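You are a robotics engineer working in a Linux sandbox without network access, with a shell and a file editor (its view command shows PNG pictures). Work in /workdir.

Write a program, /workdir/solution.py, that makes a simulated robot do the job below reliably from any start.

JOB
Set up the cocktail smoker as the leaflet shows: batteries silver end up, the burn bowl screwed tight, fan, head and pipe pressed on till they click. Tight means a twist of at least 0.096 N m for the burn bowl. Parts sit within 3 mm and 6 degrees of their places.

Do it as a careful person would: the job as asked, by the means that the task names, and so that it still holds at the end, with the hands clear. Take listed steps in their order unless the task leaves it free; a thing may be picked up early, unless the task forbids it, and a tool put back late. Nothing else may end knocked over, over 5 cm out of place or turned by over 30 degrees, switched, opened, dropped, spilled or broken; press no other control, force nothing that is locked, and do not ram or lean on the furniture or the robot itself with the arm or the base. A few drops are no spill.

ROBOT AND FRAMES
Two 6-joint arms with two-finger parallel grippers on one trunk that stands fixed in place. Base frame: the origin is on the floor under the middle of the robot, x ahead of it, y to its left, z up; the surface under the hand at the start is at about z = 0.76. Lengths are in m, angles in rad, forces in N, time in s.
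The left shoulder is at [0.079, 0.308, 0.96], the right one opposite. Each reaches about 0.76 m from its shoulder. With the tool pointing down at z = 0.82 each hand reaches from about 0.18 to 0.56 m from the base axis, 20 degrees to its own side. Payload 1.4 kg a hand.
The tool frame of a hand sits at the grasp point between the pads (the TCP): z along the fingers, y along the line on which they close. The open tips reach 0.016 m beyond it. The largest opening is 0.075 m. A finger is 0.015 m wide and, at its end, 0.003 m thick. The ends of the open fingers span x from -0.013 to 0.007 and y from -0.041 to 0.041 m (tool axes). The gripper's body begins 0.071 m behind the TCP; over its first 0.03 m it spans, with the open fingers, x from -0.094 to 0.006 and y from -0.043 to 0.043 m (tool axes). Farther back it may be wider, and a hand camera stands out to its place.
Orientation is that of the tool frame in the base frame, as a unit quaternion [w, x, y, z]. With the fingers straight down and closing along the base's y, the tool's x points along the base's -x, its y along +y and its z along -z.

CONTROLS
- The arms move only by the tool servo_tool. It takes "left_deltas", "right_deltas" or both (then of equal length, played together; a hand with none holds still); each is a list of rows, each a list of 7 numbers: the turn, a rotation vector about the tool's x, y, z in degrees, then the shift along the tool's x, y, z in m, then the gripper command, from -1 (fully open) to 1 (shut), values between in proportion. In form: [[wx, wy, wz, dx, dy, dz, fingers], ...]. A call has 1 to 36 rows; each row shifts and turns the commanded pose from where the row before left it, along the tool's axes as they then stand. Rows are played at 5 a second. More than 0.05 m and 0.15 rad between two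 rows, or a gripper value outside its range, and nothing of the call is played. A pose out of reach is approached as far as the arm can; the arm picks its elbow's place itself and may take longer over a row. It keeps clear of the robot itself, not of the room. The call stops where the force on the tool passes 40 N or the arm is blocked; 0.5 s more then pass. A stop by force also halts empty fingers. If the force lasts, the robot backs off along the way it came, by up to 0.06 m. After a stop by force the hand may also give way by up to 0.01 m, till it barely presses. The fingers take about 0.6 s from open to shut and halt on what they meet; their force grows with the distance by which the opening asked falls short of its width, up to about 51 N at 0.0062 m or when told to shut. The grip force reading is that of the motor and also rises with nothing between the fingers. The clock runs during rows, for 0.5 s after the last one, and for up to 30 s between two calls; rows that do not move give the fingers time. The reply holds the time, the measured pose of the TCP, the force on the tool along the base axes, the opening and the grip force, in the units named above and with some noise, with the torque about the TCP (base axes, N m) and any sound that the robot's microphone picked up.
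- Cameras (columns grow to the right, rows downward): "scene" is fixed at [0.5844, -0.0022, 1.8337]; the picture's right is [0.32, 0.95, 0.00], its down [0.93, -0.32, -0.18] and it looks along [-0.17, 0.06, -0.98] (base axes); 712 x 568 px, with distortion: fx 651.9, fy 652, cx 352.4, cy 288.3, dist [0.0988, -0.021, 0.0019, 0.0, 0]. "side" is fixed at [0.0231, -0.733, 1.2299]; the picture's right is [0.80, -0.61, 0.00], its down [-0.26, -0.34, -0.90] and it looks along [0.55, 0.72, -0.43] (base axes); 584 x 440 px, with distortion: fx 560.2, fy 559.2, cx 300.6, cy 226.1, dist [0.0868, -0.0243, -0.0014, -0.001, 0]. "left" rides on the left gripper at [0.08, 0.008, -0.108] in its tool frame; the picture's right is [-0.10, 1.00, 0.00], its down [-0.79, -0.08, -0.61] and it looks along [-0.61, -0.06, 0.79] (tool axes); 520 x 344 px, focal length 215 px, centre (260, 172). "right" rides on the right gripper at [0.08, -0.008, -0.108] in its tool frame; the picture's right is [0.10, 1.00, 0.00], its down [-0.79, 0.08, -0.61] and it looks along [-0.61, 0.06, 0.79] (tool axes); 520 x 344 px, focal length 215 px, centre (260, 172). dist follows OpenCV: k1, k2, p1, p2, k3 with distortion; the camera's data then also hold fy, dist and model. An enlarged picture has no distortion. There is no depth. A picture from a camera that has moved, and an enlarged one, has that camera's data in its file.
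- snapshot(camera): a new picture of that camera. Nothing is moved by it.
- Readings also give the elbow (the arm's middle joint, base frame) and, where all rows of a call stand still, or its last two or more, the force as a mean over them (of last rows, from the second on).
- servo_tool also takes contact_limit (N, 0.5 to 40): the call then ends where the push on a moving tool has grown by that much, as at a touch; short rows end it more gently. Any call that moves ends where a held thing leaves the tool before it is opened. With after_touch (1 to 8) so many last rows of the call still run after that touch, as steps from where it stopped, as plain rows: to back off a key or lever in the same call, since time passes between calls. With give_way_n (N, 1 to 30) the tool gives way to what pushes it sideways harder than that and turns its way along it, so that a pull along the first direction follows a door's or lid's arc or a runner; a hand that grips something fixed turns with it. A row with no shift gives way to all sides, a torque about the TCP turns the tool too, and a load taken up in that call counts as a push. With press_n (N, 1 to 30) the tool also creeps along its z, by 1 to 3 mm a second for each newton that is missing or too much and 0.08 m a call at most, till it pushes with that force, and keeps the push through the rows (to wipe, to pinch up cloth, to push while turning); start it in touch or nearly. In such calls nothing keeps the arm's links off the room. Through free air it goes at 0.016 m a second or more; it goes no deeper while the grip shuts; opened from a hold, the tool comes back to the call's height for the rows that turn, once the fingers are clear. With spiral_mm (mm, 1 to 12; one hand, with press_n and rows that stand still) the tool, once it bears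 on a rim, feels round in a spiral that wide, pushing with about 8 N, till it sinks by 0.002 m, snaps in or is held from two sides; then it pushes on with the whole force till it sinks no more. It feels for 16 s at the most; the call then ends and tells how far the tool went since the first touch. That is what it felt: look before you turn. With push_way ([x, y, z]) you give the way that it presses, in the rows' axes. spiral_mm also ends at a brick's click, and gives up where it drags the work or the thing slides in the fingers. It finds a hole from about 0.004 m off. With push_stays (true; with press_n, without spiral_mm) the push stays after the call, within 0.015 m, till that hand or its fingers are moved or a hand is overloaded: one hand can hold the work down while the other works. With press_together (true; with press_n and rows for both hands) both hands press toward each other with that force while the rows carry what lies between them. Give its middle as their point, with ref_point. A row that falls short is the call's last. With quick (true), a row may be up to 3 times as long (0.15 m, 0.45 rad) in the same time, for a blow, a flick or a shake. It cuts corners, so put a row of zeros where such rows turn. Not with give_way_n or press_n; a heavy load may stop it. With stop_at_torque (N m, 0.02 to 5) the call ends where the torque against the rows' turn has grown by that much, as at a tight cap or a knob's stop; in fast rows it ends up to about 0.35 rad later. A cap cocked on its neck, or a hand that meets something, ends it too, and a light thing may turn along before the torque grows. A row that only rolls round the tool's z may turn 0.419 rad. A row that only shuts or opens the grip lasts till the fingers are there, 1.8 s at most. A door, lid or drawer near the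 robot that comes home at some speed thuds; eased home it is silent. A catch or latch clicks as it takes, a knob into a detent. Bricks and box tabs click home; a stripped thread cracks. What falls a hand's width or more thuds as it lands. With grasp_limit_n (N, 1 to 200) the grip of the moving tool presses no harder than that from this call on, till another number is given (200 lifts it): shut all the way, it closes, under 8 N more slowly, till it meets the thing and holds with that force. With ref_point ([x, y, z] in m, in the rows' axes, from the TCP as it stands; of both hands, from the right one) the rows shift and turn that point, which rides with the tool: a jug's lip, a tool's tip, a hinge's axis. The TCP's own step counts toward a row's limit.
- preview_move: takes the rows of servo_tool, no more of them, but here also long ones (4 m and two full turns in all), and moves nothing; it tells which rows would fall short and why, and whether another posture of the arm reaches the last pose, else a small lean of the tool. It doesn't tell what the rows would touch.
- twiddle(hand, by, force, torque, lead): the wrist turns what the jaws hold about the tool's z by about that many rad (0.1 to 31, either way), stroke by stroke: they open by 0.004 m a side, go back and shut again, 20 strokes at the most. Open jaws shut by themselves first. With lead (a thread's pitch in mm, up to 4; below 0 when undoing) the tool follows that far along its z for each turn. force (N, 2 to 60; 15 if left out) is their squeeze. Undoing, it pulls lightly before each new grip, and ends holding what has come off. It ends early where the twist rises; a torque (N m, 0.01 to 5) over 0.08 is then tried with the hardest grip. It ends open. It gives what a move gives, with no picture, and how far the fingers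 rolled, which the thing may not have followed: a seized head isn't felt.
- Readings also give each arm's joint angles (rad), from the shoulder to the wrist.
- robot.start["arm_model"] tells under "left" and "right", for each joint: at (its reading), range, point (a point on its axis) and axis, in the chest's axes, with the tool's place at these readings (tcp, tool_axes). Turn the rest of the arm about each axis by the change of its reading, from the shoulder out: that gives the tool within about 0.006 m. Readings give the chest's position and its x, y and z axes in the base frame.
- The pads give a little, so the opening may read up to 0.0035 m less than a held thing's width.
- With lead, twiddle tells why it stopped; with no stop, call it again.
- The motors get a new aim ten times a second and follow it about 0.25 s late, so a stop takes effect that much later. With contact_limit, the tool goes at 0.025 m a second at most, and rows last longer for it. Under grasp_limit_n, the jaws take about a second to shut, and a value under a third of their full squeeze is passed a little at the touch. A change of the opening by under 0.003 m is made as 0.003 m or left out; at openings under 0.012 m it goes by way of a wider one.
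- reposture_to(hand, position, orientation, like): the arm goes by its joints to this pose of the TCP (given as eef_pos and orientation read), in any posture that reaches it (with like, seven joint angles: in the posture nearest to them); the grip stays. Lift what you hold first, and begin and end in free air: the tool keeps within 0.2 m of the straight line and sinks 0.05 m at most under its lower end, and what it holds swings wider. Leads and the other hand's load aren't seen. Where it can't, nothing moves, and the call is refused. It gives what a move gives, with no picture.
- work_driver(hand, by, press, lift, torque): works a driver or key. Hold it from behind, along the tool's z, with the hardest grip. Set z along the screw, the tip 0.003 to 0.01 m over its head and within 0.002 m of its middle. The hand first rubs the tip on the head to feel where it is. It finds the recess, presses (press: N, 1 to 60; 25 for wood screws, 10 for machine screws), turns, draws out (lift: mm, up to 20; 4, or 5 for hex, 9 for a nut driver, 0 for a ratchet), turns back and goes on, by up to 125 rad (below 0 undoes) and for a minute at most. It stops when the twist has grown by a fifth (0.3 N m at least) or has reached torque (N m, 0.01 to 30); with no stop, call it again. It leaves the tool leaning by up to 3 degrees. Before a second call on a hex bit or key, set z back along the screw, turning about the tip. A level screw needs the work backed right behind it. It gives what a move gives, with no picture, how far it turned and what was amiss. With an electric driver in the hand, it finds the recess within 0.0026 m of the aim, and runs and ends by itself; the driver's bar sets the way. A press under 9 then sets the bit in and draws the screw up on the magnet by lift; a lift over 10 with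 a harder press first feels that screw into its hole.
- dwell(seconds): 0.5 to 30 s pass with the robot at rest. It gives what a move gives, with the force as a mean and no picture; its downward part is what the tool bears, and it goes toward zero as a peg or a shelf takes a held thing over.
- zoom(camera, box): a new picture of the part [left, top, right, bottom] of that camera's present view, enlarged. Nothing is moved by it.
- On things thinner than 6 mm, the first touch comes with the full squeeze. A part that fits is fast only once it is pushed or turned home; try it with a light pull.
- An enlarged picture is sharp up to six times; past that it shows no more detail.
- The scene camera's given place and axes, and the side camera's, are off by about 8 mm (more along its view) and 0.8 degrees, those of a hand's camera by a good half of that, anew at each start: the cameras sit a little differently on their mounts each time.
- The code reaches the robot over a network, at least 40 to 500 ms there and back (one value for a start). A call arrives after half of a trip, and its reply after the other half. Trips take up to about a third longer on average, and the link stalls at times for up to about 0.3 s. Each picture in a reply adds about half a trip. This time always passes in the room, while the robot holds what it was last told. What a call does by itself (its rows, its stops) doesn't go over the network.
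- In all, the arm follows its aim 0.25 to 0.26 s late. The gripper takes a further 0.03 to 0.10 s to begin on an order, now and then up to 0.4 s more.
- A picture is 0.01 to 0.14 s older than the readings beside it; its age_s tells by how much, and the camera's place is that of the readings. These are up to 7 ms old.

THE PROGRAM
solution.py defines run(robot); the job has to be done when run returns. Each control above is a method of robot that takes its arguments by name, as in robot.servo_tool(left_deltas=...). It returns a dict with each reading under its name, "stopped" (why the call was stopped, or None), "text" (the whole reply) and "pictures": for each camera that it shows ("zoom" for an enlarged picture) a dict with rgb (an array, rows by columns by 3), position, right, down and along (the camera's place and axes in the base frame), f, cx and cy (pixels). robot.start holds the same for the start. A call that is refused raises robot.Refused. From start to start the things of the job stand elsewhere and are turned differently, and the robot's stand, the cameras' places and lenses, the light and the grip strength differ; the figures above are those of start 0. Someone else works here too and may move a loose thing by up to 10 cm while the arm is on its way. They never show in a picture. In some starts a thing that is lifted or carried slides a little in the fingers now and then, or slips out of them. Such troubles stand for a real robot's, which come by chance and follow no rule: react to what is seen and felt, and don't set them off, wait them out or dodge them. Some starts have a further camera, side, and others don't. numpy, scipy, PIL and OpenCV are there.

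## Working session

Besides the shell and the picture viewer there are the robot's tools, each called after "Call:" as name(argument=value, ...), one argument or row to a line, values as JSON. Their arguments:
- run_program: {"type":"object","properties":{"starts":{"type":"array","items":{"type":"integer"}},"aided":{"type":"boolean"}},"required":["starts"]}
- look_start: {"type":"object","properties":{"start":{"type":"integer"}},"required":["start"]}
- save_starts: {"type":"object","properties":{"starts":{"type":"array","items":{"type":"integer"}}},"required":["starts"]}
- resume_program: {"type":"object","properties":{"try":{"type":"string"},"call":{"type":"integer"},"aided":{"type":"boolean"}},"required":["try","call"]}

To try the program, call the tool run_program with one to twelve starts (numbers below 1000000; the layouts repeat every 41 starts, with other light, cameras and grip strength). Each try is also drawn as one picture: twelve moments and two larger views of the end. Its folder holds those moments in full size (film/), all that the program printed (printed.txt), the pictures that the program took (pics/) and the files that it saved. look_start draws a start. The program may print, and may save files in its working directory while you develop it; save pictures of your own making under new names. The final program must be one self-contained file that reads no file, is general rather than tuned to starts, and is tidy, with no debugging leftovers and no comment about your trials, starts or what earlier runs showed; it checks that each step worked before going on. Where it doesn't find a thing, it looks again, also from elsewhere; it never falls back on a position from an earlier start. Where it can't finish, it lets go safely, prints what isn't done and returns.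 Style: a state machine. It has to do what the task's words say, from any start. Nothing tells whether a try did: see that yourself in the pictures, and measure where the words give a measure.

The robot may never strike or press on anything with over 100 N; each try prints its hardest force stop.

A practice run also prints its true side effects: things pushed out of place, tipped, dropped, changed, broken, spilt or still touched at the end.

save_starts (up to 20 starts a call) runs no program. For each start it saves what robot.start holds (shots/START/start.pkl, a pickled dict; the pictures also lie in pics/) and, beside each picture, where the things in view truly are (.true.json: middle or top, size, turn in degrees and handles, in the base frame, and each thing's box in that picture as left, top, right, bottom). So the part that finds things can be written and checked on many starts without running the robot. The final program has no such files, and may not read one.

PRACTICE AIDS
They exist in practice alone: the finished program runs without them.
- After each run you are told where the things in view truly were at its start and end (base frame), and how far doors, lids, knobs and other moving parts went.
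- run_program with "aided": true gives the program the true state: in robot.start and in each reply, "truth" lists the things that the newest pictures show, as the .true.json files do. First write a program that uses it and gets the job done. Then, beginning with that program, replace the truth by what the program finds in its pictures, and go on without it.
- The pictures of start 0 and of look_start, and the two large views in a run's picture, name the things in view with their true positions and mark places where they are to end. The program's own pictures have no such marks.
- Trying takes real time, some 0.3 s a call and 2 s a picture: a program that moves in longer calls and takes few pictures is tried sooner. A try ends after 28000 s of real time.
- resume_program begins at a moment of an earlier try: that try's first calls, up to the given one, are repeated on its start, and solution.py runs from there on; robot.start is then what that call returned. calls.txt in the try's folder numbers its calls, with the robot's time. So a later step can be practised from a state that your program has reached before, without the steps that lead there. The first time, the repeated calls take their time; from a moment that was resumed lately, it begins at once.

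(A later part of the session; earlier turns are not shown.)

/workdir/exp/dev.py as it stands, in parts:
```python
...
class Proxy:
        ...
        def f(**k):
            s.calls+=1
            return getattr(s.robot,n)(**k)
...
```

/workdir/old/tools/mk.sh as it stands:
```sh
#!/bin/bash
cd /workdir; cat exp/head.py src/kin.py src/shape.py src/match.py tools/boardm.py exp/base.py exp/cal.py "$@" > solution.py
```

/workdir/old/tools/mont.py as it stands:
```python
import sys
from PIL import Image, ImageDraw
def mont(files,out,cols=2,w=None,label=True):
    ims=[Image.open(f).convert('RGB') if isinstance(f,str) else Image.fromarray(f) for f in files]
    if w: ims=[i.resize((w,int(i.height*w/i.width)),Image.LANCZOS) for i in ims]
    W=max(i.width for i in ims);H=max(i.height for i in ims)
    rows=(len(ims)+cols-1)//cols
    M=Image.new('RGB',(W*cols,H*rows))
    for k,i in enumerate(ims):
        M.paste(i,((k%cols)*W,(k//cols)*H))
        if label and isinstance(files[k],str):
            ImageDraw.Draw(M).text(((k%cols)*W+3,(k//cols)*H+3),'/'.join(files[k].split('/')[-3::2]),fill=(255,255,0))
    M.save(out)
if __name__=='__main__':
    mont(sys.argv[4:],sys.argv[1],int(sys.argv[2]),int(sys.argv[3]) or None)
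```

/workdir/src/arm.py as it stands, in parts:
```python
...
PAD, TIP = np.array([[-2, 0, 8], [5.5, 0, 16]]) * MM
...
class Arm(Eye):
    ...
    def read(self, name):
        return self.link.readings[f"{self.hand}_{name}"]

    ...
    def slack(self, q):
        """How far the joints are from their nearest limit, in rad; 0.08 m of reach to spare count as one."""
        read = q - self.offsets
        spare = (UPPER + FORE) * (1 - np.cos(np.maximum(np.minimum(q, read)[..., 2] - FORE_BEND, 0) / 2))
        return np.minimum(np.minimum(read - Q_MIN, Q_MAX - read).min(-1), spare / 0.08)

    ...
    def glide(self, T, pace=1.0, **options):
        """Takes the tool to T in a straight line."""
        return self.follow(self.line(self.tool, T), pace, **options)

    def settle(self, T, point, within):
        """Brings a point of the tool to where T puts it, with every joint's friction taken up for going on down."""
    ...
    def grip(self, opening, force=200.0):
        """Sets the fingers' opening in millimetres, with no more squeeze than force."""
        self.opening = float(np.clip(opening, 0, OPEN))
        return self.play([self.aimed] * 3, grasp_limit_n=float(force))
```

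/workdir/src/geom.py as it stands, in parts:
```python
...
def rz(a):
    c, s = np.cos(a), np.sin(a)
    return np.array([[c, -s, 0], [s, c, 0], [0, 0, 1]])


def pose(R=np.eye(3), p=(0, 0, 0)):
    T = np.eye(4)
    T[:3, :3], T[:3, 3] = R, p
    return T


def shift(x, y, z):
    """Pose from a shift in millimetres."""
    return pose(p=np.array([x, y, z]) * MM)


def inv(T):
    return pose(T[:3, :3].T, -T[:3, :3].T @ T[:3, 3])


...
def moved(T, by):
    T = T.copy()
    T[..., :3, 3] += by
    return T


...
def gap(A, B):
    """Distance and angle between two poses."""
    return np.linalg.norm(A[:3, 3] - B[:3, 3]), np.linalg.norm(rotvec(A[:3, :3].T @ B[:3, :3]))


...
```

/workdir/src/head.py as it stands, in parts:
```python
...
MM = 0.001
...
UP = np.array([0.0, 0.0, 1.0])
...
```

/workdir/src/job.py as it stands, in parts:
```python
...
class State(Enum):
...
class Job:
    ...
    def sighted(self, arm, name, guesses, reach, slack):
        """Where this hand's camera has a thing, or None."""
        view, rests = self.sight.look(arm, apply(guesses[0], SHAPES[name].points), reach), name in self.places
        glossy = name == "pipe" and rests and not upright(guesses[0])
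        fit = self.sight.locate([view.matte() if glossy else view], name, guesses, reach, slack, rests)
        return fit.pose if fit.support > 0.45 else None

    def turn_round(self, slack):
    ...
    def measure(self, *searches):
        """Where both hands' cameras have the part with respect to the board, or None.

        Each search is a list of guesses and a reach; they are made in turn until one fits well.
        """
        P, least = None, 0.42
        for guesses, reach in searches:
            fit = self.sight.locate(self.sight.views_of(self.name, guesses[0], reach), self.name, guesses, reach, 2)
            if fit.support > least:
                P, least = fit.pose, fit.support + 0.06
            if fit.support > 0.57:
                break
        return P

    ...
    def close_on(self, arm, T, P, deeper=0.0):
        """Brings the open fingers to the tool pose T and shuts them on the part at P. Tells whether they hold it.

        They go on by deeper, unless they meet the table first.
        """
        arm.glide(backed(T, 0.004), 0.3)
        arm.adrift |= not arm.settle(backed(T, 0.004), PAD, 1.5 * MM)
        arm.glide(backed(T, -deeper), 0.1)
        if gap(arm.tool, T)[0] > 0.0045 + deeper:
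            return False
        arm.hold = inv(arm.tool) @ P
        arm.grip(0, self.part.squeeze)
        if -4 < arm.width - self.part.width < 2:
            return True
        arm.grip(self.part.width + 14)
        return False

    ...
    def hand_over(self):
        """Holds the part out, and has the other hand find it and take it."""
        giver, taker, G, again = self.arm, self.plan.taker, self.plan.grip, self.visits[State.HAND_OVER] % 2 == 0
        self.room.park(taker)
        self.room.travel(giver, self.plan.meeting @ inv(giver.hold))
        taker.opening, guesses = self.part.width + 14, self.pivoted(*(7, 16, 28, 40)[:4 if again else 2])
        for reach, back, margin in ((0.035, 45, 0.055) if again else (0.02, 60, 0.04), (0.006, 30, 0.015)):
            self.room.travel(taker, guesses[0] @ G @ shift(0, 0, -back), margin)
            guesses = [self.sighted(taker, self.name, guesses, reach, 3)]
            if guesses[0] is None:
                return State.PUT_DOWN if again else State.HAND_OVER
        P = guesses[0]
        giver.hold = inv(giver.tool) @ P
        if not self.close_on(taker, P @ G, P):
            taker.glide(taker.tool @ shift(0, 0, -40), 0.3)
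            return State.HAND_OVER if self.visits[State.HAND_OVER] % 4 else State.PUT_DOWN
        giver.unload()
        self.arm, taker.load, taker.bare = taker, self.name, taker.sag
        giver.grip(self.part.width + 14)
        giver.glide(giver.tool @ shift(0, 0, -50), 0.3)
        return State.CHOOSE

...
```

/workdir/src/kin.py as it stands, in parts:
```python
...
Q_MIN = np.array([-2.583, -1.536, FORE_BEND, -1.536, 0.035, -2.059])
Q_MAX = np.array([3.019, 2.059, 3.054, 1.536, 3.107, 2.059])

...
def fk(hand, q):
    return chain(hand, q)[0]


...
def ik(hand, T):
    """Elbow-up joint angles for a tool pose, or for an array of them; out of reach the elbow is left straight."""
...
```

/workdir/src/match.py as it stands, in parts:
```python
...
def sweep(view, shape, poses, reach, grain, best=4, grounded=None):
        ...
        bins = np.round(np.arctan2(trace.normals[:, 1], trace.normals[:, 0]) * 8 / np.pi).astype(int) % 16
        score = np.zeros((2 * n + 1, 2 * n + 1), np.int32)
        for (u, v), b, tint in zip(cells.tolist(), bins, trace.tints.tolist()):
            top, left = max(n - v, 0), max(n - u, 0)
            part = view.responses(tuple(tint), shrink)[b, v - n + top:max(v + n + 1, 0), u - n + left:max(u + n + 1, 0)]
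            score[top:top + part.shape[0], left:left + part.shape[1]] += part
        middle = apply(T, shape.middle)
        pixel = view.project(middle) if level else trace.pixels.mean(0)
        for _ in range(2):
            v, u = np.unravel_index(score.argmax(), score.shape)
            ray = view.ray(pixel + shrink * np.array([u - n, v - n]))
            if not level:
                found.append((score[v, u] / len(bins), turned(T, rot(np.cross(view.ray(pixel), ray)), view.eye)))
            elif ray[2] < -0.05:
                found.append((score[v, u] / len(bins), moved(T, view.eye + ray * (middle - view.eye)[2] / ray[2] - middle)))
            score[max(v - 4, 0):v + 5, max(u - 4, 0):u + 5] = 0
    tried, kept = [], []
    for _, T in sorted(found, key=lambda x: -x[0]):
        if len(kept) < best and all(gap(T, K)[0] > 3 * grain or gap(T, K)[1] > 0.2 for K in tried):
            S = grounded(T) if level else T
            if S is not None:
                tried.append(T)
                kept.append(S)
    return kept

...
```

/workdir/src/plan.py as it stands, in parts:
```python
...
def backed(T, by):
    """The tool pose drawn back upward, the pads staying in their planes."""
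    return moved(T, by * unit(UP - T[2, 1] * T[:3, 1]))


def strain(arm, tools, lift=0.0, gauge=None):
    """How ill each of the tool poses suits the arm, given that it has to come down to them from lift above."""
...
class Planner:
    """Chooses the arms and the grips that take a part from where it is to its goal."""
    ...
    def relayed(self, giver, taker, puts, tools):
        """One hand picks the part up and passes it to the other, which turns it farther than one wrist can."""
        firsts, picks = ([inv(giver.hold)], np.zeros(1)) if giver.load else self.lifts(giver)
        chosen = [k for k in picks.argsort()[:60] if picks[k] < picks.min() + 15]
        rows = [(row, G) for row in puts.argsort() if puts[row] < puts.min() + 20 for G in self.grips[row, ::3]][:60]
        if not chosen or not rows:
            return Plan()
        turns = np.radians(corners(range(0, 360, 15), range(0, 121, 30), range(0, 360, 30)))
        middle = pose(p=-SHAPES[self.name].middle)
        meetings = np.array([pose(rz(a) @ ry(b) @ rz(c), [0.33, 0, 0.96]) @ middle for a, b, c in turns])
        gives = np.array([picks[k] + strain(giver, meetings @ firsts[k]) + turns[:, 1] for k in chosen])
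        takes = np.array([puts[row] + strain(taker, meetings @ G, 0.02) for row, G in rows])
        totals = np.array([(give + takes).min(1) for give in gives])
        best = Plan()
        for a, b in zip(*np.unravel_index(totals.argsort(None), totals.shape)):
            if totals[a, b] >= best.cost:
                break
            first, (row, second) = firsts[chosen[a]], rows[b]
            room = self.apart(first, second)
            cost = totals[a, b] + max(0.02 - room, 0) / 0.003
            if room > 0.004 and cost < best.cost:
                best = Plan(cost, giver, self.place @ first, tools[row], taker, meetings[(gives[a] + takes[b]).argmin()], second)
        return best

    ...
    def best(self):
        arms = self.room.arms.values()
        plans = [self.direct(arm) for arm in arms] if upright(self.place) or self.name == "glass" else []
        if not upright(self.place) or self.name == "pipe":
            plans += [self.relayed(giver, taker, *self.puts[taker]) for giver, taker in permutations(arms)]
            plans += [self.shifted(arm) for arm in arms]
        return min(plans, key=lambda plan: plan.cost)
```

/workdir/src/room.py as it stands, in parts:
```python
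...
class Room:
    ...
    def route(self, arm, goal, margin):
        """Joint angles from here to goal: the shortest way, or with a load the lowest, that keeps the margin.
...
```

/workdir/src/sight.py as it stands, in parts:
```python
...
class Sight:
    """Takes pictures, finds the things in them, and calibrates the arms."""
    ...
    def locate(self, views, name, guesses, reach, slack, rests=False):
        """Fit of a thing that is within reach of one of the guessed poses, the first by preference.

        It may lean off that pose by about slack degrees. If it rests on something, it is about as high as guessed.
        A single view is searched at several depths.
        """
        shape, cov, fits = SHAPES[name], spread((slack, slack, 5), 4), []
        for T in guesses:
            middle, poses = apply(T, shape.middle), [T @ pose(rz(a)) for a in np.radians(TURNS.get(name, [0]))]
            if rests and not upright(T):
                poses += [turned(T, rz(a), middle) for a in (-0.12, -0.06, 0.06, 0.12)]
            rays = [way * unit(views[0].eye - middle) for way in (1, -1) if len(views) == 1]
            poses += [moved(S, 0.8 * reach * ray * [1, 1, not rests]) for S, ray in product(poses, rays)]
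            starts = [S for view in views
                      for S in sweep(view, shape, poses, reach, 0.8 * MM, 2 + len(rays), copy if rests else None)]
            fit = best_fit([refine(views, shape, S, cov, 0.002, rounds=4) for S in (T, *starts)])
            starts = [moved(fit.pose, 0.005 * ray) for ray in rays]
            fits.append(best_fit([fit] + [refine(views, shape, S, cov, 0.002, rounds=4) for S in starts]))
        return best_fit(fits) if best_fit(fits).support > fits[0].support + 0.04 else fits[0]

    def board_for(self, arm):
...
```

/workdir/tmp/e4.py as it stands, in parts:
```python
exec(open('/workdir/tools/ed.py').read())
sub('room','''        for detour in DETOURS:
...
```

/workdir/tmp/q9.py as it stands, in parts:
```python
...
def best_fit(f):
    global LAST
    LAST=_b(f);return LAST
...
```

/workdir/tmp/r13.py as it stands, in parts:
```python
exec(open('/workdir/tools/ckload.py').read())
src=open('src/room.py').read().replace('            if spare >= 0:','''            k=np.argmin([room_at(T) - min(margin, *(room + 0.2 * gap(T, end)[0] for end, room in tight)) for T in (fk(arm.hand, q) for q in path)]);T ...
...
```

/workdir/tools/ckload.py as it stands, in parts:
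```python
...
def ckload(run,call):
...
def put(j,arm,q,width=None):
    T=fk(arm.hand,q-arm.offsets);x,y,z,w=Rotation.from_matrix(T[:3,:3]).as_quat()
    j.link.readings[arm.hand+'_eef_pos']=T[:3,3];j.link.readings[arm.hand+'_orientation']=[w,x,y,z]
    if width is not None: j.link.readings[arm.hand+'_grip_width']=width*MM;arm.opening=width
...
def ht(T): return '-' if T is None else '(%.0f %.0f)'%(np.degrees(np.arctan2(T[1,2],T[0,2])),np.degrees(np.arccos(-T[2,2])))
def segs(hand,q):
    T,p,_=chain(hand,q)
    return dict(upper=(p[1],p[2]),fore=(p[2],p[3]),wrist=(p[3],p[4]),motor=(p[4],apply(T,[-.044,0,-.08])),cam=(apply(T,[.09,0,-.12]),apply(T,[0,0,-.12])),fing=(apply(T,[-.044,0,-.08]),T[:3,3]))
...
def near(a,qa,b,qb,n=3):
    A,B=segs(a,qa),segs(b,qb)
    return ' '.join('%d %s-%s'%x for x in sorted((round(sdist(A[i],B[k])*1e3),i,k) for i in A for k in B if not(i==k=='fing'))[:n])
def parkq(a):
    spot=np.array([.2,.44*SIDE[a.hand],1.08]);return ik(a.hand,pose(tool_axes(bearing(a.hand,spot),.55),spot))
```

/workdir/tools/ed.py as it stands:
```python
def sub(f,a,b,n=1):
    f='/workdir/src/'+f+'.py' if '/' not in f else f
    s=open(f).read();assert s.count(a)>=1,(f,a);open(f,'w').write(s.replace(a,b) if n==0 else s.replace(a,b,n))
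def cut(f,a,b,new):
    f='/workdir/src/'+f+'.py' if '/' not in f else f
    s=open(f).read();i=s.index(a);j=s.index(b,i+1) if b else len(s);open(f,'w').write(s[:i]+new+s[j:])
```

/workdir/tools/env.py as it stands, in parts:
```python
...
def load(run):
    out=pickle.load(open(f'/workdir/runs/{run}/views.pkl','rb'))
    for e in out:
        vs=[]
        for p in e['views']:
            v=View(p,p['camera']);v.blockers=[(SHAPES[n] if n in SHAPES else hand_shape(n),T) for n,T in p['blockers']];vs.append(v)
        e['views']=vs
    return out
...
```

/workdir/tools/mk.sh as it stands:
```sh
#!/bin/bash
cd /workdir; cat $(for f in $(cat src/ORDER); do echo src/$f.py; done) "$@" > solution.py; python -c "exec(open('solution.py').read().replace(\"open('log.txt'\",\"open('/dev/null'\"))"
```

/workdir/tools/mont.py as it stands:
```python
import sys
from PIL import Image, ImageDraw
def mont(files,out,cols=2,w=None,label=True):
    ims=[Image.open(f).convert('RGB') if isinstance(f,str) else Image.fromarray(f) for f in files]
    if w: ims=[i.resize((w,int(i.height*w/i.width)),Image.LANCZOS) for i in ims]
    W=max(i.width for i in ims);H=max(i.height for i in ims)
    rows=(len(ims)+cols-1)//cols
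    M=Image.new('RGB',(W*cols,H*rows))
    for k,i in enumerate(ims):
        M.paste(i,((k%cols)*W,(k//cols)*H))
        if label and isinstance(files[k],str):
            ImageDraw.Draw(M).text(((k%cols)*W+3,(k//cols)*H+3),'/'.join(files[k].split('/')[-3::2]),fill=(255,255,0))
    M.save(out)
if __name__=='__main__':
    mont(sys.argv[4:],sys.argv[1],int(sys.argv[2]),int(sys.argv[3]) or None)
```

View /workdir/start0/pics/000_scene.png

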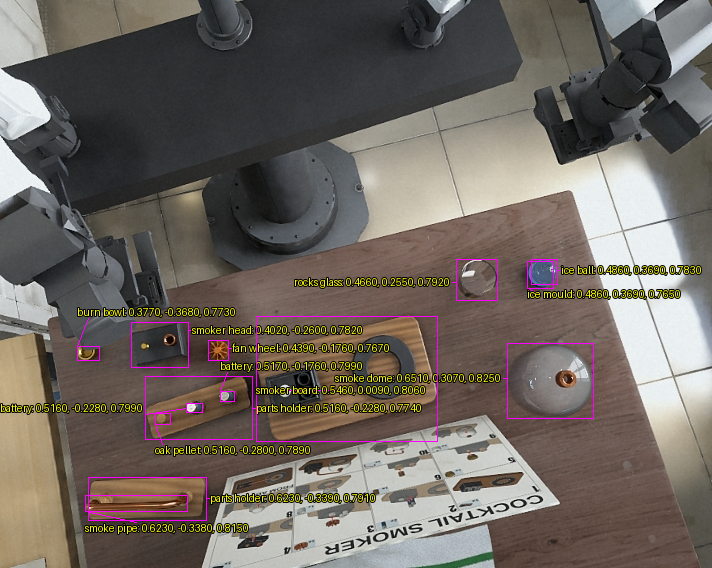

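```bash
cd /workdir && grep -h '!!' runs/0[23]*/log.txt | sed 's/[0-9.]\+/N/g' | sort | uniq -c | sort -rn | cut -c1-260 | head -30; grep -l leant runs/*/log.txt; sed -n '/^def refine/,$p' src/match.py; awk '/== approach \[.glass/{f=1} f' runs/038_start18/log.txt | head -24 | cut -c1-200;  grep -E "^(46[5-9]|47[0-9]) " runs/038_start18/trace.txt | cut -c1-250
```

```text
    141    !! right stopped in row N (right hand): the torque grew by the amount asked; the commanded pose is now the measured one ['stopped in row N (right hand): the torque grew by the amount asked; the commanded pose is now the measured one']
     63    !! right None ['heard: snap']
     25    !! right None ['right hand out of reach, approached as far as the arm can: row N (row N: joint N at its end (N is at the shoulder); short by N m and N rad)']
     24    !! left None ['left hand out of reach, approached as far as the arm can: row N (row N: joint N at its end (N is at the shoulder); short by N m and N rad)']
     24    !! left None ['heard: snap']
     10    !! right stopped in row N (right hand): the held thing left the tool; the commanded pose is now the measured one ['stopped in row N (right hand): the held thing left the tool; the commanded pose is now the measured one']
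      4    !! left None ["left hand out of reach, approached as far as the arm can: row N (row N: the arm would meet the robot's body; short by N m and N rad)", 'the left forearm leant on something, up to N N']
      3    !! right stopped in row N (right hand): the arm was blocked; the commanded pose is now the measured one ['stopped in row N (right hand): the arm was blocked; the commanded pose is now the measured one']
      3    !! right None ['the left forearm leant on something, up to N N']
      3    !! right None ['heard: thud']
      3    !! left None ['left hand out of reach, approached as far as the arm can: row N (row N: the arm would meet the other arm; short by N m and N rad)']
      2    !! left None ['the left forearm leant on something, up to N N']
      1    !! right None ['heard: thud, thud, thud, thud']
      1    !! right None ['heard: thud, thud']
      1    !! right None ["right hand out of reach, approached as far as the arm can: row N (row N: the arm would meet the robot's body; short by N m and N rad)"]
      1    !! left None ['heard: thud, thud']
      1    !! left None ['heard: thud']
      1    !! left None ['heard: pop']
      1    !! left None ["left hand out of reach, approached as far as the arm can: row N (row N: the arm can't take that pose from this posture; short by N m and N rad)"]
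runs/038_start18/log.txt
def refine(views, shape, T, cov, reach, prior=None, rounds=3):
    """Pulls the pose T onto the edges in the views, within reach, under a prior pose of covariance cov."""
    prior, stiffness = T if prior is None else prior, np.linalg.inv(cov)
    for k in range(rounds):
        found = []
        for view in views:
            trace = view.trace(shape, T)
            if len(trace.pixels):
                span = max(reach * np.median(trace.scale) / 2 ** k, 3.0)
                offset, weight = view.edges_near(trace, int(min(span * 1.3, 45)) + 1)
                found.append((trace.slopes, offset, weight, np.full((len(offset), 1), span / 2)))
        if sum(len(f[0]) for f in found) < 12:
            return Fit(T, cov, 0.0, 0, 0.0)
        slopes, offsets, weights, widths = map(np.concatenate, zip(*found))
        drift, x = untwist(inv(prior) @ T), np.zeros(6)
        for step in range(12):
            width = np.maximum(widths * 0.85 ** step, 0.8)
            likely = weights * np.exp(-0.5 * ((offsets - (slopes @ x)[:, None]) / width) ** 2)
            share = likely / (likely.sum(1, keepdims=True) + 0.08) / (2 * width) ** 2
            info = slopes.T @ (slopes * share.sum(1, keepdims=True))
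            x = np.linalg.solve(info + stiffness, slopes.T @ (share * offsets).sum(1) - stiffness @ drift)
        T = T @ twist(x)
    support = (np.minimum(weights * 2, 1) * np.exp(-0.5 * ((offsets - (slopes @ x)[:, None]) / 1.2) ** 2)).max(1)
    drift = untwist(inv(prior) @ T)
    return Fit(T, np.linalg.inv(info + stiffness), support.mean(), len(support), np.sqrt(drift @ stiffness @ drift))


def best_fit(fits):
    return max(fits, key=lambda fit: fit.support, default=Fit(np.eye(4), np.eye(6), 0.0, 0, 0.0))


def mosaic(tiles):
    """One picture from enlarged parts of the same camera's view."""
    f = np.mean([tile["f"] for tile in tiles])
    spans = np.array([[(np.array(corner) - [t["cx"], t["cy"]]) * f / t["f"] for corner in ((0, 0), t["rgb"].shape[1::-1])]
                      for t in tiles])
    centre = -spans[:, 0].min(0)
    size = tuple(int(v) for v in spans[:, 1].max(0) + centre)
    rgb = np.zeros((size[1], size[0], 3), np.uint8)
    for tile, span in zip(tiles, spans):
        k = f / tile["f"]
        warp = np.c_[k * np.eye(2), span[0] + centre + (k - 1) / 2]
        cv2.warpAffine(tile["rgb"], warp, size, rgb, cv2.INTER_LINEAR, cv2.BORDER_TRANSPARENT)
    return {"rgb": rgb, "f": f, "cx": centre[0], "cy": centre[1]}
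== approach ['glass'] t 681.3 real 1028 call 464
  plan ('left', '2.2', '(-0 15)', '(-18 15)') None
  locate glass 0.86 140 moved [0.6 -0.2 -0.0 deg | 0.6 4.1 -4.8 mm] 1
  locate glass 0.87 140 moved [0.4 -0.0 0.0 deg | -0.3 -0.1 0.7 mm] 1
== grasp ['glass'] t 691.2 real 1037 call 468
  settle True [-0.07 -0.18 -1.38]
  grip (0, 20) 55.9 18.6
== carry ['glass'] t 705.3 real 1049 call 474
== lost ['glass'] t 713.6 real 1059 call 476
== find ['glass'] t 715.5 real 1060 call 477
  spot Search(span=1, step=1, grain=2, least=0.42) 0.73 140 [476.92 240.63 758.82] -0
  spot Search(span=360, step=12, grain=2, least=0.42) 0.40 87 [524.41  32.71 778.92] -3
== approach ['glass'] t 724.4 real 1076 call 488
  plan ('left', '2.2', '(-0 15)', '(-18 15)') None
  locate glass 0.88 140 moved [0.5 0.3 0.0 deg | 0.2 2.5 -3.8 mm] 1
  locate glass 0.86 140 moved [0.4 -0.0 -0.0 deg | 0.6 1.7 0.1 mm] 1
== grasp ['glass'] t 736.0 real 1086 call 492
  settle True [-0.51  0.49 -1.9 ]
  grip (0, 20) 55.9 17.8
== carry ['glass'] t 747.5 real 1096 call 497
== align ['glass'] t 757.1 real 1109 call 499
  set board [531.47  47.91 760.55] -88.3
  locate glass 0.67 224 moved [-0.2 0.3 0.2 deg | -1.9 0.1 0.1 mm] goal [-0.7 0.6 69.9 deg | 0.3 -5.5 24.8 mm] 2
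  settle True [0.34 0.08 0.28]
465 approach left 11 part  lag [-1.  8. -1. -2. -5. -5.] way [-1  1 -1  1 -1 -1] sag [0. 0. 0. 0. 0. 0.] F [-2.1, 0.1, -0.5] M [-0.01, -0.01, 0.06] w 75.0
467 approach left 5 part  lag [-4. 12.  5. -3. -8. -8.] way [-1  1  1 -1 -1 -1] sag [0. 0. 0. 0. 0. 0.] F [0.6, -0.3, 1.0] M [0.04, 0.03, 0.03] w 75.0
469 grasp left 7 part  lag [ 4.  9.  7. -3. -2. -4.] way [ 1  1  1 -1 -1 -1] sag [0. 0. 0. 0. 0. 0.] F [1.0, 1.2, 0.5] M [0.0, 0.08, 0.05] w 75.0
470 grasp left 11 part  lag [ 5.  9.  3. -1. -5. -3.] way [ 1  1  1 -1 -1 -1] sag [0. 0. 0. 0. 0. 0.] F [-0.5, 0.1, 0.9] M [-0.03, 0.0, 0.01] w 75.0
471 grasp left 11 part  lag [ 4.  7.  7. -2. -5.  1.] way [ 1  1  1 -1 -1 -1] sag [ 0. -2. -1.  1.  0.  1.] F [-0.5, -0.1, 0.2] M [0.0, -0.01, 0.04] w 75.0
472 grasp left 4 part  lag [  4.   9.   8. -10.  -5.   7.] way [ 1  1  1 -1 -1  1] sag [-0. -3. -1.  1.  0.  2.] F [-0.6, 0.4, 1.2] M [0.02, -0.01, 0.01] w 75.0
473 grasp left 3 part  lag [ 2.  9.  6. -8. -3.  8.] way [ 1  1  1 -1 -1  1] sag [-0. -3. -1.  1.  0.  2.] F [-0.2, 0.7, -0.5] M [0.01, 0.01, 0.01] w 55.9
474 grasp left 7 part [-0.6 0.3 88.1 deg | -170.5 -94.8 5.7 mm] lag [  3. -21.  -6.  -2.  -3.   8.] way [ 1 -1 -1  1 -1  1] sag [-0. -3. -1.  1.  0.  2.] F [1.0, -0.1, -2.0] M [0.0, -0.01, -0.02] w 55.9
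475 carry right 13 part  lag [ -2.  10.  12. -19.  -3.   7.] way [-1  1  1 -1 -1 -1] sag [-2. -6.  5. -6.  3.  7.] F [0.2, -0.3, 1.9] M [-0.04, 0.03, -0.01] w 75.0
477 lost left 6 part  lag [ -0. -14. -12.   7.   0.   2.] way [ 0 -1 -1  1  0  0] sag [-0. -3. -1.  1.  0.  2.] F [-1.3, -0.2, -1.7] M [0.02, -0.06, -0.02] w 0.0
478 find left 16 part  lag [ -8.  -5.   2.   8. -11.  -9.] way [-1 -1  1  1 -1 -1] sag [-0. -3. -1.  1.  0.  2.] F [1.1, -0.7, 1.0] M [0.04, 0.01, 0.02] w 0.0
479 find right 21 part  lag [  4.  -6. -10.   7.   8.  12.] way [-1 -1 -1  1  1  1] sag [-2. -6.  5. -6.  3.  7.] F [0.3, 1.3, -2.0] M [-0.03, -0.02, 0.03] w 75.0
```

```bash
cd /workdir && cat > tmp/e.py <<'EOF'
exec(open('tools/ed.py').read())
sub('job','''        """Where this hand's camera has a thing, or None."""
''','''        """Where this hand's camera has a thing, or None. Less is asked of the fit after each setback."""
''')
sub('job','''        return fit.pose if fit.support > 0.45 else None
''','''        setbacks = min(self.visits[State.LOST] + self.visits[State.PUT_DOWN], 3)
        return fit.pose if fit.support > 0.63 - 0.06 * setbacks else None
''')
sub('job','P, least = None, 0.42','P, least = None, 0.47')
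sub('job','''        arm.glide(backed(T, 0.004), 0.3)
        arm.adrift |= not arm.settle(backed(T, 0.004), PAD, 1.5 * MM)
        arm.glide(backed(T, -deeper), 0.1)
        if gap(arm.tool, T)[0] > 0.0045 + deeper:
            return False
''','''        for _ in range(2):
            arm.glide(backed(T, 0.004), 0.3)
            arm.adrift |= not arm.settle(backed(T, 0.004), PAD, 1.5 * MM)
            arm.glide(backed(T, -deeper), 0.1)
            if gap(arm.tool, T)[0] < 0.0045 + deeper:
                break
        else:
            return False
''')
sub('job','''            if guesses[0] is None:
                return State.PUT_DOWN if again else State.HAND_OVER
        P = guesses[0]
        giver.hold = inv(giver.tool) @ P
''','''            if guesses[0] is None:
                return State.PUT_DOWN if again else State.HAND_OVER
            P = guesses[0]
            giver.hold = inv(giver.tool) @ P
            if taker.slack(ik(taker.hand, P @ G)) < 0.03:
                return State.SWAP
''')
sub('sight','''        return best_fit(fits) if best_fit(fits).support > fits[0].support + 0.04 else fits[0]
''','''        most = max(fit.count for fit in fits) or 1
        return max(fits, key=lambda fit: fit.support * np.sqrt(fit.count / most) + 0.04 * (fit is fits[0]))
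''')
sub('kin','Q_MAX = np.array([3.019, 2.059, 3.054, 1.536, 3.107, 2.059])','Q_MAX = np.array([1.5, 2.059, 3.054, 1.536, 3.107, 2.059])    # the first joint could swing the arm on into the mast')
sub('plan','''        takes = np.array([puts[row] + strain(taker, meetings @ G, 0.02) for row, G in rows])
''','''        takes = np.array([puts[row] + np.maximum(*[strain(taker, meetings @ G @ shift(0, 0, z), 0.02) for z in (0, -60)])
                          for row, G in rows])
''')
EOF
python tmp/e.py; tools/mk.sh exp/dev.py; cat tools/mock.py; cat tools/env.py; nproc; ls tmp/*.py | head -100
```

```text
# kinematic mock for exercising the state logic: python tools/mock.py START [drop:name noclick ...]
import sys
ARGS=sys.argv[2:];K=int(sys.argv[1]);__name__='x'
exec(open('/workdir/tmp/t6.py').read())
TRUE=dict(mkjob(K).places);TRUE.setdefault('mould',TRUE['ice']@shift(0,0,-3));rng=np.random.default_rng(K)
class Mock:
    class Refused(Exception): pass
    def __init__(s):
        s.start=pickle.load(open(f'/workdir/shots/{K}/start.pkl','rb'));s.r={k:v for k,v in s.start.items() if k!='pictures'};s.held={};s.cmd={};s.turn=0;s.drops=[a[5:] for a in ARGS if a.startswith('drop:')];s.pics=0
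    def T(s,h):
        w,x,y,z=s.r[h+'_orientation'];return pose(Rotation.from_quat([x,y,z,w]).as_matrix(),s.r[h+'_eef_pos'])
    def servo_tool(s,left_deltas=None,right_deltas=None,**o):
        h='left' if left_deltas else 'right';rows=left_deltas or right_deltas;arm=J.arms[h]
        T=s.cmd.get(h,s.T(h))
        for r in rows:
            assert np.linalg.norm(r[3:6])<=.05 and np.linalg.norm(np.radians(r[:3]))<=.15
            T=T@pose(rot(np.radians(r[:3])),r[3:6])
        s.cmd[h]=T
        s.r=dict(s.r,stopped=None,text='');s.r['t']+=.2*len(rows)+.8
        if STATE in('press','poke') and len(rows)==6:
            if 'noclick' not in ARGS or STATE=='poke': s.r['text']='heard: snap' if J.part.clicks else ''
            return s.r
        T=fk(h,ik(h,T)-arm.way*FRICTION-arm.sag)
        x,y,z,w=Rotation.from_matrix(T[:3,:3]).as_quat();s.r[h+'_orientation']=[w,x,y,z];s.r[h+'_eef_pos']=T[:3,3]
        ask=(1-rows[-1][6])/2*75
        if h in s.held:
            n,G=s.held[h];TRUE[n]=T@G
            if ask>0:
                del s.held[h]
                if STATE in('screw','tighten','release'): TRUE[n]=J.goal
                if n=='ice' and STATE=='release': TRUE[n]=TRUE[n]@shift(0,0,-38)
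            elif STATE=='carry' and n.split()[0] in s.drops:
                s.drops.remove(n.split()[0]);del s.held[h];rests=TUMBLED.get(n,[UPRIGHT])
                while 1:
                    P=pose(rz(rng.uniform(0,7)),[rng.uniform(.38,.58),rng.uniform(.15,.4)*SIDE[h],TABLE])@rests[rng.integers(len(rests))]
                    if J.room.clearance(apply(P,SHAPES[n].points),[(SHAPES[m],B) for m,B in J.places.items()])>.005: break
                TRUE[n]=P;s.r['stopped']='the held thing left the tool';print('   dropped',P[:3,3],P[:3,2])
        elif ask==0 and J.todo and STATE!='poke' and STATE in('grasp','hand_over','screw','tighten'): s.held[h]=J.name,inv(T)@TRUE[J.name]
        s.r[h+'_grip_width']=(PARTS[s.held[h][0]].width-1 if h in s.held else ask)*MM
        if 'stop_at_torque' in o:
            s.turn+=1
            if s.turn>8: s.r['stopped']='the torque grew'
        if s.r['stopped']: s.cmd.pop(h) if 'one' in ARGS else s.cmd.clear()
        return s.r
def ov(s,eye,n): R.pics+=n*n
Sight.overview=ov
class NoView: matte=lambda s:s
Sight.look=lambda s,*a:setattr(R,'pics',R.pics+1) or NoView()
Sight.survey=lambda s,view,layouts,sh,m:s.room.places.update({n:TRUE[n] for n in layouts[0]}) or .22
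Sight.register=lambda s,v:s.room.places.update(board=TRUE["board"]) or True
Sight.calibrate_scene=lambda s:0
Sight.calibrate=lambda s,arm:True
Sight.board_for=lambda s,arm:TRUE['board']
Sight.views_of=lambda s,*a:setattr(R,'pics',R.pics+6)
Sight.locate=lambda s,views,name,g,reach,slack,lies=0:Fit(TRUE[name],None,float(gap(TRUE[name],g[0])[0]<reach+.02 and not('blind:'+name.split()[0] in ARGS and STATE=='align') and not('miss' in ARGS and STATE=='hand_over' and not J.visits[State.PUT_DOWN])),0,0)
_aim=Arm.aim
Arm.aim=lambda s,q,*a:_aim(s,q)
STATE=''
def wrap_state(n):
    f=getattr(Job,n)
    def g(j):
        global STATE
        STATE=n;r=f(j)
        if n=='approach': p=j.plan;print('\n%s t=%.0f'%(j.name,R.r['t']),p.arm and (p.arm.hand,'%.1f'%p.cost,ht(p.pick),ht(p.put)),p.taker and (ht(p.meeting@inv(j.places[j.name])@p.pick),ht(p.meeting@p.grip)),end=': ')
        if n=='carry': print(j.other.tool[:3,3],ht(j.other.tool),'%.0f'%(1e3*j.room.clearance(apply(j.other.tool,hand_skin(75)),[(hand_shape(75),j.arm.tool)])),end=' ')
        if n=='put_down': print(TRUE[j.name][:3,3],ht(j.arm.tool),end=' ')
        if n!='choose': print(n,end=' ',flush=True)
        return r
    setattr(Job,n,g)
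for st in State:
    if hasattr(Job,st.name.lower()): wrap_state(st.name.lower())
_route=Room.route
def route(s,arm,goal,margin):
    path=_route(s,arm,goal,margin);pts=hand_skin(round(arm.opening if not arm.load else arm.width))
    if arm.load: pts=np.vstack([pts,apply(arm.hold,SHAPES[arm.load].points)])
    b=list(s.bodies(arm).values());c=[s.clearance(apply(fk(arm.hand,q),pts),b) for q in path]
    if max(fk(arm.hand,q)[2,3] for q in path)>1.16: print('[high %.2f]'%max(fk(arm.hand,q)[2,3] for q in path),end=' ')
    if min(c)<.008: print('[tight %s %.0f at %d/%d %s]'%(arm.hand,min(c)*1e3,np.argmin(c),len(c),min(s.bodies(arm).items(),key=lambda kv:s.clearance(apply(fk(arm.hand,path[np.argmin(c)]),pts),[kv[1]]))[0]),[a.tool[:3,3] for a in s.arms.values()],end=' ')
    return path
Room.route=route
R=Mock();J=Job(R)
for a in ARGS:
    if a.startswith('from:'):
        J.places.update(TRUE);J.calibrated=True
        while J.name!=a[5:]: TRUE[J.name]=J.places[J.name]=J.goal@shift(0,0,-J.part.fall);J.untouched.discard(J.todo.pop(0))
t0=time.time();J.run();print(R.r['t'],R.pics,'cpu',time.time()-t0)
import pickle,time,os,sys,json
for f in open('/workdir/src/ORDER').read().split():
    exec(compile(open('/workdir/src/'+f+'.py').read(),f+'.py','exec'))
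sys.path.insert(0,'/workdir/tools')
from mont import mont
np.set_printoptions(precision=2,suppress=True,linewidth=200)
def draw(view,items,crop=None,size=None,pad=25):
    """items: (shape,T,colour)"""
    trs=[(view.trace(s,T),c) for s,T,c in items]
    im=np.uint8(np.clip(view.rgb,0,255));o=np.zeros(2);k=1
    if crop is not None:
        px=np.vstack([trs[i][0].pixels for i in crop])
        if len(px):
            c=(px.min(0)+px.max(0))/2;r=(px.max(0)-px.min(0)).max()/2+pad
            o=np.maximum(c-r,0).astype(int);e=(c+r).astype(int);im=im[o[1]:e[1],o[0]:e[0]]
    if size:
        k=size/max(im.shape[:2]);im=cv2.resize(im,None,fx=k,fy=k,interpolation=cv2.INTER_CUBIC if k>1 else cv2.INTER_AREA)
    im=np.ascontiguousarray(im)
    for t,c in trs:
        for p in t.pixels:
            q=np.round((p-o+.5)*k-.5).astype(int)
            if 0<=q[0]<im.shape[1]-1 and 0<=q[1]<im.shape[0]-1: im[q[1]:q[1]+2,q[0]:q[0]+2]=c
    return im
NAMES={'oak pellet':'pellet','rocks glass':'glass','ice ball':'ice','smoke dome':'dome','fan wheel':'fan','smoker head':'head','burn bowl':'bowl','smoke pipe':'pipe','ice mould':'mould','smoker board':'board','leaflet':'leaflet'}
def true_poses(truth):
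    out={};nb=0
    for t in truth:
        n=NAMES.get(t['name'])
        if t['name']=='battery': n=('first battery','second battery')[nb];nb+=1
        if t['name']=='parts holder': n='rack' if t['size'][2]<.04 else 'stand'
        if n is None or 'centre' not in t: continue
        out[n]=pose(rz(np.radians(t['yaw']+(180 if n=='stand' else 0))),[*t['centre'][:2],t['foot_top_z'][0]])
    if 'rack' not in out and 'pellet' in out: out['rack']=out['pellet']@shift(-52,0,-14)
    if 'stand' not in out and 'pipe' in out: out['stand']=out['pipe']@shift(0,0,-14)
    return out
def load(run):
    out=pickle.load(open(f'/workdir/runs/{run}/views.pkl','rb'))
    for e in out:
        vs=[]
        for p in e['views']:
            v=View(p,p['camera']);v.blockers=[(SHAPES[n] if n in SHAPES else hand_shape(n),T) for n,T in p['blockers']];vs.append(v)
        e['views']=vs
    return out
def show(entries,out='tmp/a.png',cols=3,size=520,pick=None):
    ims=[]
    for e in entries:
        for k,v in enumerate(e['views']):
            if pick is None or k in pick:
                im=draw(v,[(SHAPES[n] if n in SHAPES else finger_shape(n),T,c) for (n,T),c in zip(e['fits'],[(255,0,255),(0,255,0),(0,255,255)])],None,size)
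                im=np.ascontiguousarray(im[::-1,::-1]);cv2.putText(im,e['tag'],(3,14),0,.5,(255,255,0),1);ims.append(im)
    mont(ims,out,cols)
def per_edge(pairs,shape,label=''):
    """pairs: (view,T)"""
    import copy
    for k,e in enumerate(shape.edges):
        s=copy.copy(shape);s.edges=[e];sup=[];off=[];sup0=[]
        for v,T in pairs:
            b=v.blockers;v.blockers=[x for x in b if x[0] is not shape];t=v.trace(s,T);v.blockers=b
            if not len(t.pixels): continue
            o,w=v.edges_near(t,5);l=np.minimum(w*2,1)*np.exp(-.5*(o/1.2)**2);sup+=list(l.max(1))
            j=(w*np.exp(-.5*(o/3)**2)).argmax(1);i=np.arange(len(j));ok=w[i,j]>.2;off+=list((o[i,j]/t.scale*1e3)[ok])
            o,w=v.edges_near(t._replace(tints=t.tints*0),5);sup0+=list((np.minimum(w*2,1)*np.exp(-.5*(o/1.2)**2)).max(1))
        p=e[0](np.array([100,-200,200.]))[0]
        if sup: print(label,k,'z %.1f..%.1f x %.0f..%.0f'%(p[:,2].min(),p[:,2].max(),p[:,0].min(),p[:,0].max()),e[1],'n',len(sup),'sup %.2f plain %.2f'%(np.mean(sup),np.mean(sup0)),'off',np.percentile(off,[25,50,75]) if off else '')
2
tmp/c.py
tmp/ck.py
tmp/e.py
tmp/e1.py
tmp/e2.py
tmp/e3.py
tmp/e4.py
tmp/ed1.py
tmp/ld.py
tmp/p1.py
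tmp/q1.py
tmp/q10.py
tmp/q11.py
tmp/q2.py
tmp/q3.py
tmp/q4.py
tmp/q5.py
tmp/q6.py
tmp/q7.py
tmp/q8.py
tmp/q9.py
tmp/r1.py
tmp/r10.py
tmp/r11.py
tmp/r12.py
tmp/r13.py
tmp/r2.py
tmp/r3.py
tmp/r4.py
tmp/r5.py
tmp/r6.py
tmp/r7.py
tmp/r8.py
tmp/r9.py
tmp/s1.py
tmp/st.py
tmp/t1.py
tmp/t2.py
tmp/t3.py
tmp/t4.py
tmp/t5.py
tmp/t6.py
tmp/t7.py
tmp/t8.py
tmp/t9.py
tmp/v.py
```

```bash
cd /workdir && cat > tools/relay.py <<'EOF'
exec(open('/workdir/tools/ckload.py').read())
import glob,re
def mast(hand,q):
    S=segs(hand,q);return min(np.linalg.norm(np.linspace(*s,9)[:,:2]-[-.053,0],axis=1).min() for s in S.values())*1e3
for d in sorted(sum([glob.glob('/workdir/runs/'+p) for p in sys.argv[1:]],[])):
    m=re.search(r"== approach \['pipe'\].* call (\d+)",open(d+'/log.txt').read())
    if not m: continue
    r=d.split('/')[-1];j=ckload(r,int(m[1]));t=time.time()
    p=Planner(j.room,'pipe',j.goal,[]).best();t=time.time()-t
    if not p.taker: print(r,'no relay',p.cost);continue
    g,k=p.arm,p.taker;g.hold=inv(p.pick)@j.places.pop('pipe');g.load='pipe'
    put(j,k,parkq(k),24);put(j,g,ik(g.hand,moved(p.pick,.03*UP)),9)
    qg=ik(g.hand,p.meeting@inv(g.hold));path=j.room.route(g,qg,.03);mg=min(mast(g.hand,q) for q in path);put(j,g,qg)
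    path=j.room.route(k,ik(k.hand,p.meeting@p.grip@shift(0,0,-60)),.04);mk=min(mast(k.hand,q) for q in path)
    nr=min((near(k.hand,q,g.hand,qg,1) for q in path[::2]),key=lambda s:int(s.split()[0]))
    print(r,g.hand,'%.1f'%p.cost,ht(p.pick),ht(p.put),'meet',ht(fk(g.hand,qg)),ht(p.meeting@p.grip),'mast %.0f %.0f'%(mg,mk),'route',nr,'end',near(k.hand,ik(k.hand,p.meeting@p.grip),g.hand,qg,1),'%.1fs'%t,flush=True)
EOF
python tools/relay.py '03[4578]*'
```

```text
034_start13 no relay 5.923390947099962
034_start16 right 14.1 (-26 61) (-7 50) meet (103 61) (-60 50) mast 319 223 route 142 fing-motor end 110 fing-motor 5.5s
034_start17 no relay 5.882281070073698
034_start19 right 15.4 (-17 70) (-6 40) meet (109 45) (-50 67) mast 313 223 route 130 fing-motor end 119 fing-motor 5.0s
035_start13 right 15.6 (24 33) (-1 80) meet (67 66) (-66 59) mast 285 223 route 148 motor-fing end 88 motor-fing 6.9s
035_start19 right 16.3 (-17 60) (-6 50) meet (99 49) (-45 69) mast 314 206 route 128 fing-motor end 119 fing-motor 5.4s
037_start13 right 15.6 (24 33) (-1 80) meet (67 66) (-66 59) mast 285 223 route 148 motor-fing end 88 motor-fing 6.9s
037_start17 right 11.9 (-23 42) (-1 60) meet (97 42) (-60 60) mast 315 223 route 134 fing-motor end 110 fing-motor 5.5s
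037_start41 right 21.6 (-15 50) (-1 80) meet (75 80) (-105 50) mast 317 223 route 139 fing-motor end 92 fing-motor 6.5s
037_start42 right 15.5 (-10 80) (-3 50) meet (112 55) (-82 77) mast 318 223 route 159 fing-motor end 121 fing-motor 5.0s
038_start18 right 17.0 (19 33) (2 80) meet (67 66) (-66 59) mast 285 223 route 148 motor-fing end 88 motor-fing 6.8s
038_start43 right 21.7 (-2 50) (5 80) meet (75 80) (-105 50) mast 317 223 route 139 fing-motor end 92 fing-motor 9.5s
038_start44 right 11.7 (-5 52) (-1 50) meet (101 52) (-60 50) mast 317 223 route 135 fing-motor end 110 fing-motor 4.6s
038_start47 right 11.2 (-8 52) (-2 50) meet (101 52) (-60 50) mast 317 223 route 135 fing-motor end 110 fing-motor 5.9s
038_start50 right 11.9 (10 70) (-0 40) meet (109 45) (-50 67) mast 313 223 route 130 fing-motor end 119 fing-motor 5.4s
```

```bash
cd /workdir && cat > tmp/c.py <<'EOF'
exec(open('tools/env.py').read())
import glob
S=Sight.__new__(Sight)
for d in sorted(glob.glob('runs/03[78]*')):
    r=d[5:];es=load(r);out=[]
    for tag in('stand approach','head approach'):
        e=[e for e in es if e['tag']==tag]
        if not e: continue
        e=e[0];n,P=e['fits'][0]
        fs=[S.locate(e['views'],n,[T],.02,.7,True) for T in (P,P@pose(rz(np.pi)))]
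        out.append(n+' '+' '.join('%.2f/%d'%(f.support,f.count) for f in fs))
    print(r,*out,flush=True)
EOF
python tmp/c.py
```

```text
037_start13 stand 0.86/145 0.63/179 head 0.87/139 0.45/143
037_start17 stand 0.83/103 0.65/107 head 0.89/143 0.48/146
037_start41 stand 0.79/186 0.60/199 head 0.85/143 0.46/148
037_start42 stand 0.74/153 0.56/176 head 0.80/143 0.47/150
037_start43 head 0.86/136 0.47/141
038_start18 stand 0.79/148 0.62/187 head 0.76/144 0.43/149
038_start43 stand 0.82/205 0.64/177 head 0.87/138 0.43/140
038_start44 stand 0.78/122 0.63/115 head 0.89/140 0.50/163
038_start45 head 0.48/139 0.20/159
038_start47 stand 0.88/108 0.67/113 head 0.89/145 0.48/147
038_start50 stand 0.82/116 0.65/113 head 0.89/134 0.47/140
```

```bash
cd /workdir && for r in runs/03[34578]*; do echo ${r#runs/} $(grep -A1 "== approach \['pipe" $r/log.txt | grep plan | head -1) ; done | grep plan | cut -c1-160; cp src/plan.py tmp/plan_new.py; sed -i 's/for z in (0, -60)/for z in (0, 0)/' src/plan.py; python tools/relay.py '03[78]*'; cp tmp/plan_new.py src/plan.py
```

```text
033_start12 plan ('right', '14.6', '(31 56)', '(4 40)') ('relay', array([19. , -3.21, 81.83]), '(-108 49)')
033_start14 plan ('right', '10.0', '(12 30)', '(0 50)') ('relay', array([19. , -3.83, 81.21]), '(-22 56)')
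033_start15 plan ('right', '9.7', '(6 40)', '(-5 40)') ('relay', array([19. , -3.21, 81.83]), '(-25 60)')
034_start13 plan ('right', '6.0', '(18 42)', '(21 42)') None
034_start16 plan ('right', '13.7', '(-26 61)', '(-7 50)') ('relay', array([19. , -3.83, 81.21]), '(-82 77)')
034_start17 plan ('right', '5.9', '(0 50)', '(-1 50)') None
034_start19 plan ('right', '13.4', '(-17 50)', '(-6 50)') ('relay', array([19. , -3.83, 81.21]), '(-22 56)')
035_start13 plan ('right', '13.5', '(24 33)', '(-1 40)') ('relay', array([19. , -3.21, 81.83]), '(16 67)')
035_start19 plan ('right', '14.1', '(-17 60)', '(-6 50)') ('relay', array([19. , -3.83, 81.21]), '(-53 77)')
037_start13 plan ('right', '14.2', '(24 33)', '(-1 40)') ('relay', array([19. , -3.21, 79.33]), '(16 67)')
037_start17 plan ('right', '11.7', '(-23 42)', '(-1 60)') ('relay', array([19. , -4.33, 78. ]), '(-60 60)')
037_start41 plan ('right', '18.3', '(7 42)', '(-1 50)') ('relay', array([19. , -3.83, 78.71]), '(-114 71)')
037_start42 plan ('right', '14.0', '(-10 50)', '(-3 50)') ('relay', array([19. , -3.83, 78.71]), '(-22 56)')
038_start18 plan ('right', '14.6', '(19 33)', '(2 40)') ('relay', array([19. , -3.21, 79.33]), '(1 67)')
038_start43 plan ('right', '17.5', '(15 61)', '(5 40)') ('relay', array([19. , -3.21, 79.33]), '(-119 67)')
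038_start44 plan ('right', '11.6', '(-5 52)', '(-1 50)') ('relay', array([19. , -3.83, 78.71]), '(-60 50)')
038_start47 plan ('right', '11.0', '(-8 52)', '(-2 50)') ('relay', array([19. , -3.83, 78.71]), '(-60 50)')
038_start50 plan ('right', '11.1', '(-7 61)', '(-0 40)') ('relay', array([19. , -3.21, 79.33]), '(-35 67)')
037_start13 right 15.4 (24 33) (-1 40) meet (112 44) (-19 35) mast 316 177 route 130 fing-motor end 117 cam-fing 6.9s
037_start17 right 11.7 (-23 42) (-1 60) meet (97 42) (-60 60) mast 315 223 route 134 fing-motor end 110 fing-motor 5.5s
037_start41 right 20.4 (-15 60) (-1 80) meet (79 87) (-112 55) mast 319 223 route 143 fing-motor end 93 fing-motor 6.7s
037_start42 right 14.2 (-10 60) (-3 50) meet (103 36) (-53 77) mast 308 223 route 122 fing-motor end 119 fing-motor 4.8s
038_start18 right 15.6 (19 33) (2 40) meet (98 31) (-29 48) mast 308 176 route 130 fing-motor end 117 cam-fing 6.3s
038_start43 right 20.0 (-2 60) (5 80) meet (79 87) (-112 55) mast 319 223 route 143 fing-motor end 93 fing-motor 10.2s
038_start44 right 11.6 (-5 52) (-1 50) meet (101 52) (-60 50) mast 317 223 route 135 fing-motor end 110 fing-motor 4.5s
038_start47 right 11.0 (-8 52) (-2 50) meet (101 52) (-60 50) mast 317 223 route 135 fing-motor end 110 fing-motor 5.9s
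038_start50 right 11.5 (-7 61) (-0 40) meet (92 33) (-60 70) mast 306 223 route 132 fing-motor end 110 fing-motor 5.6s
```

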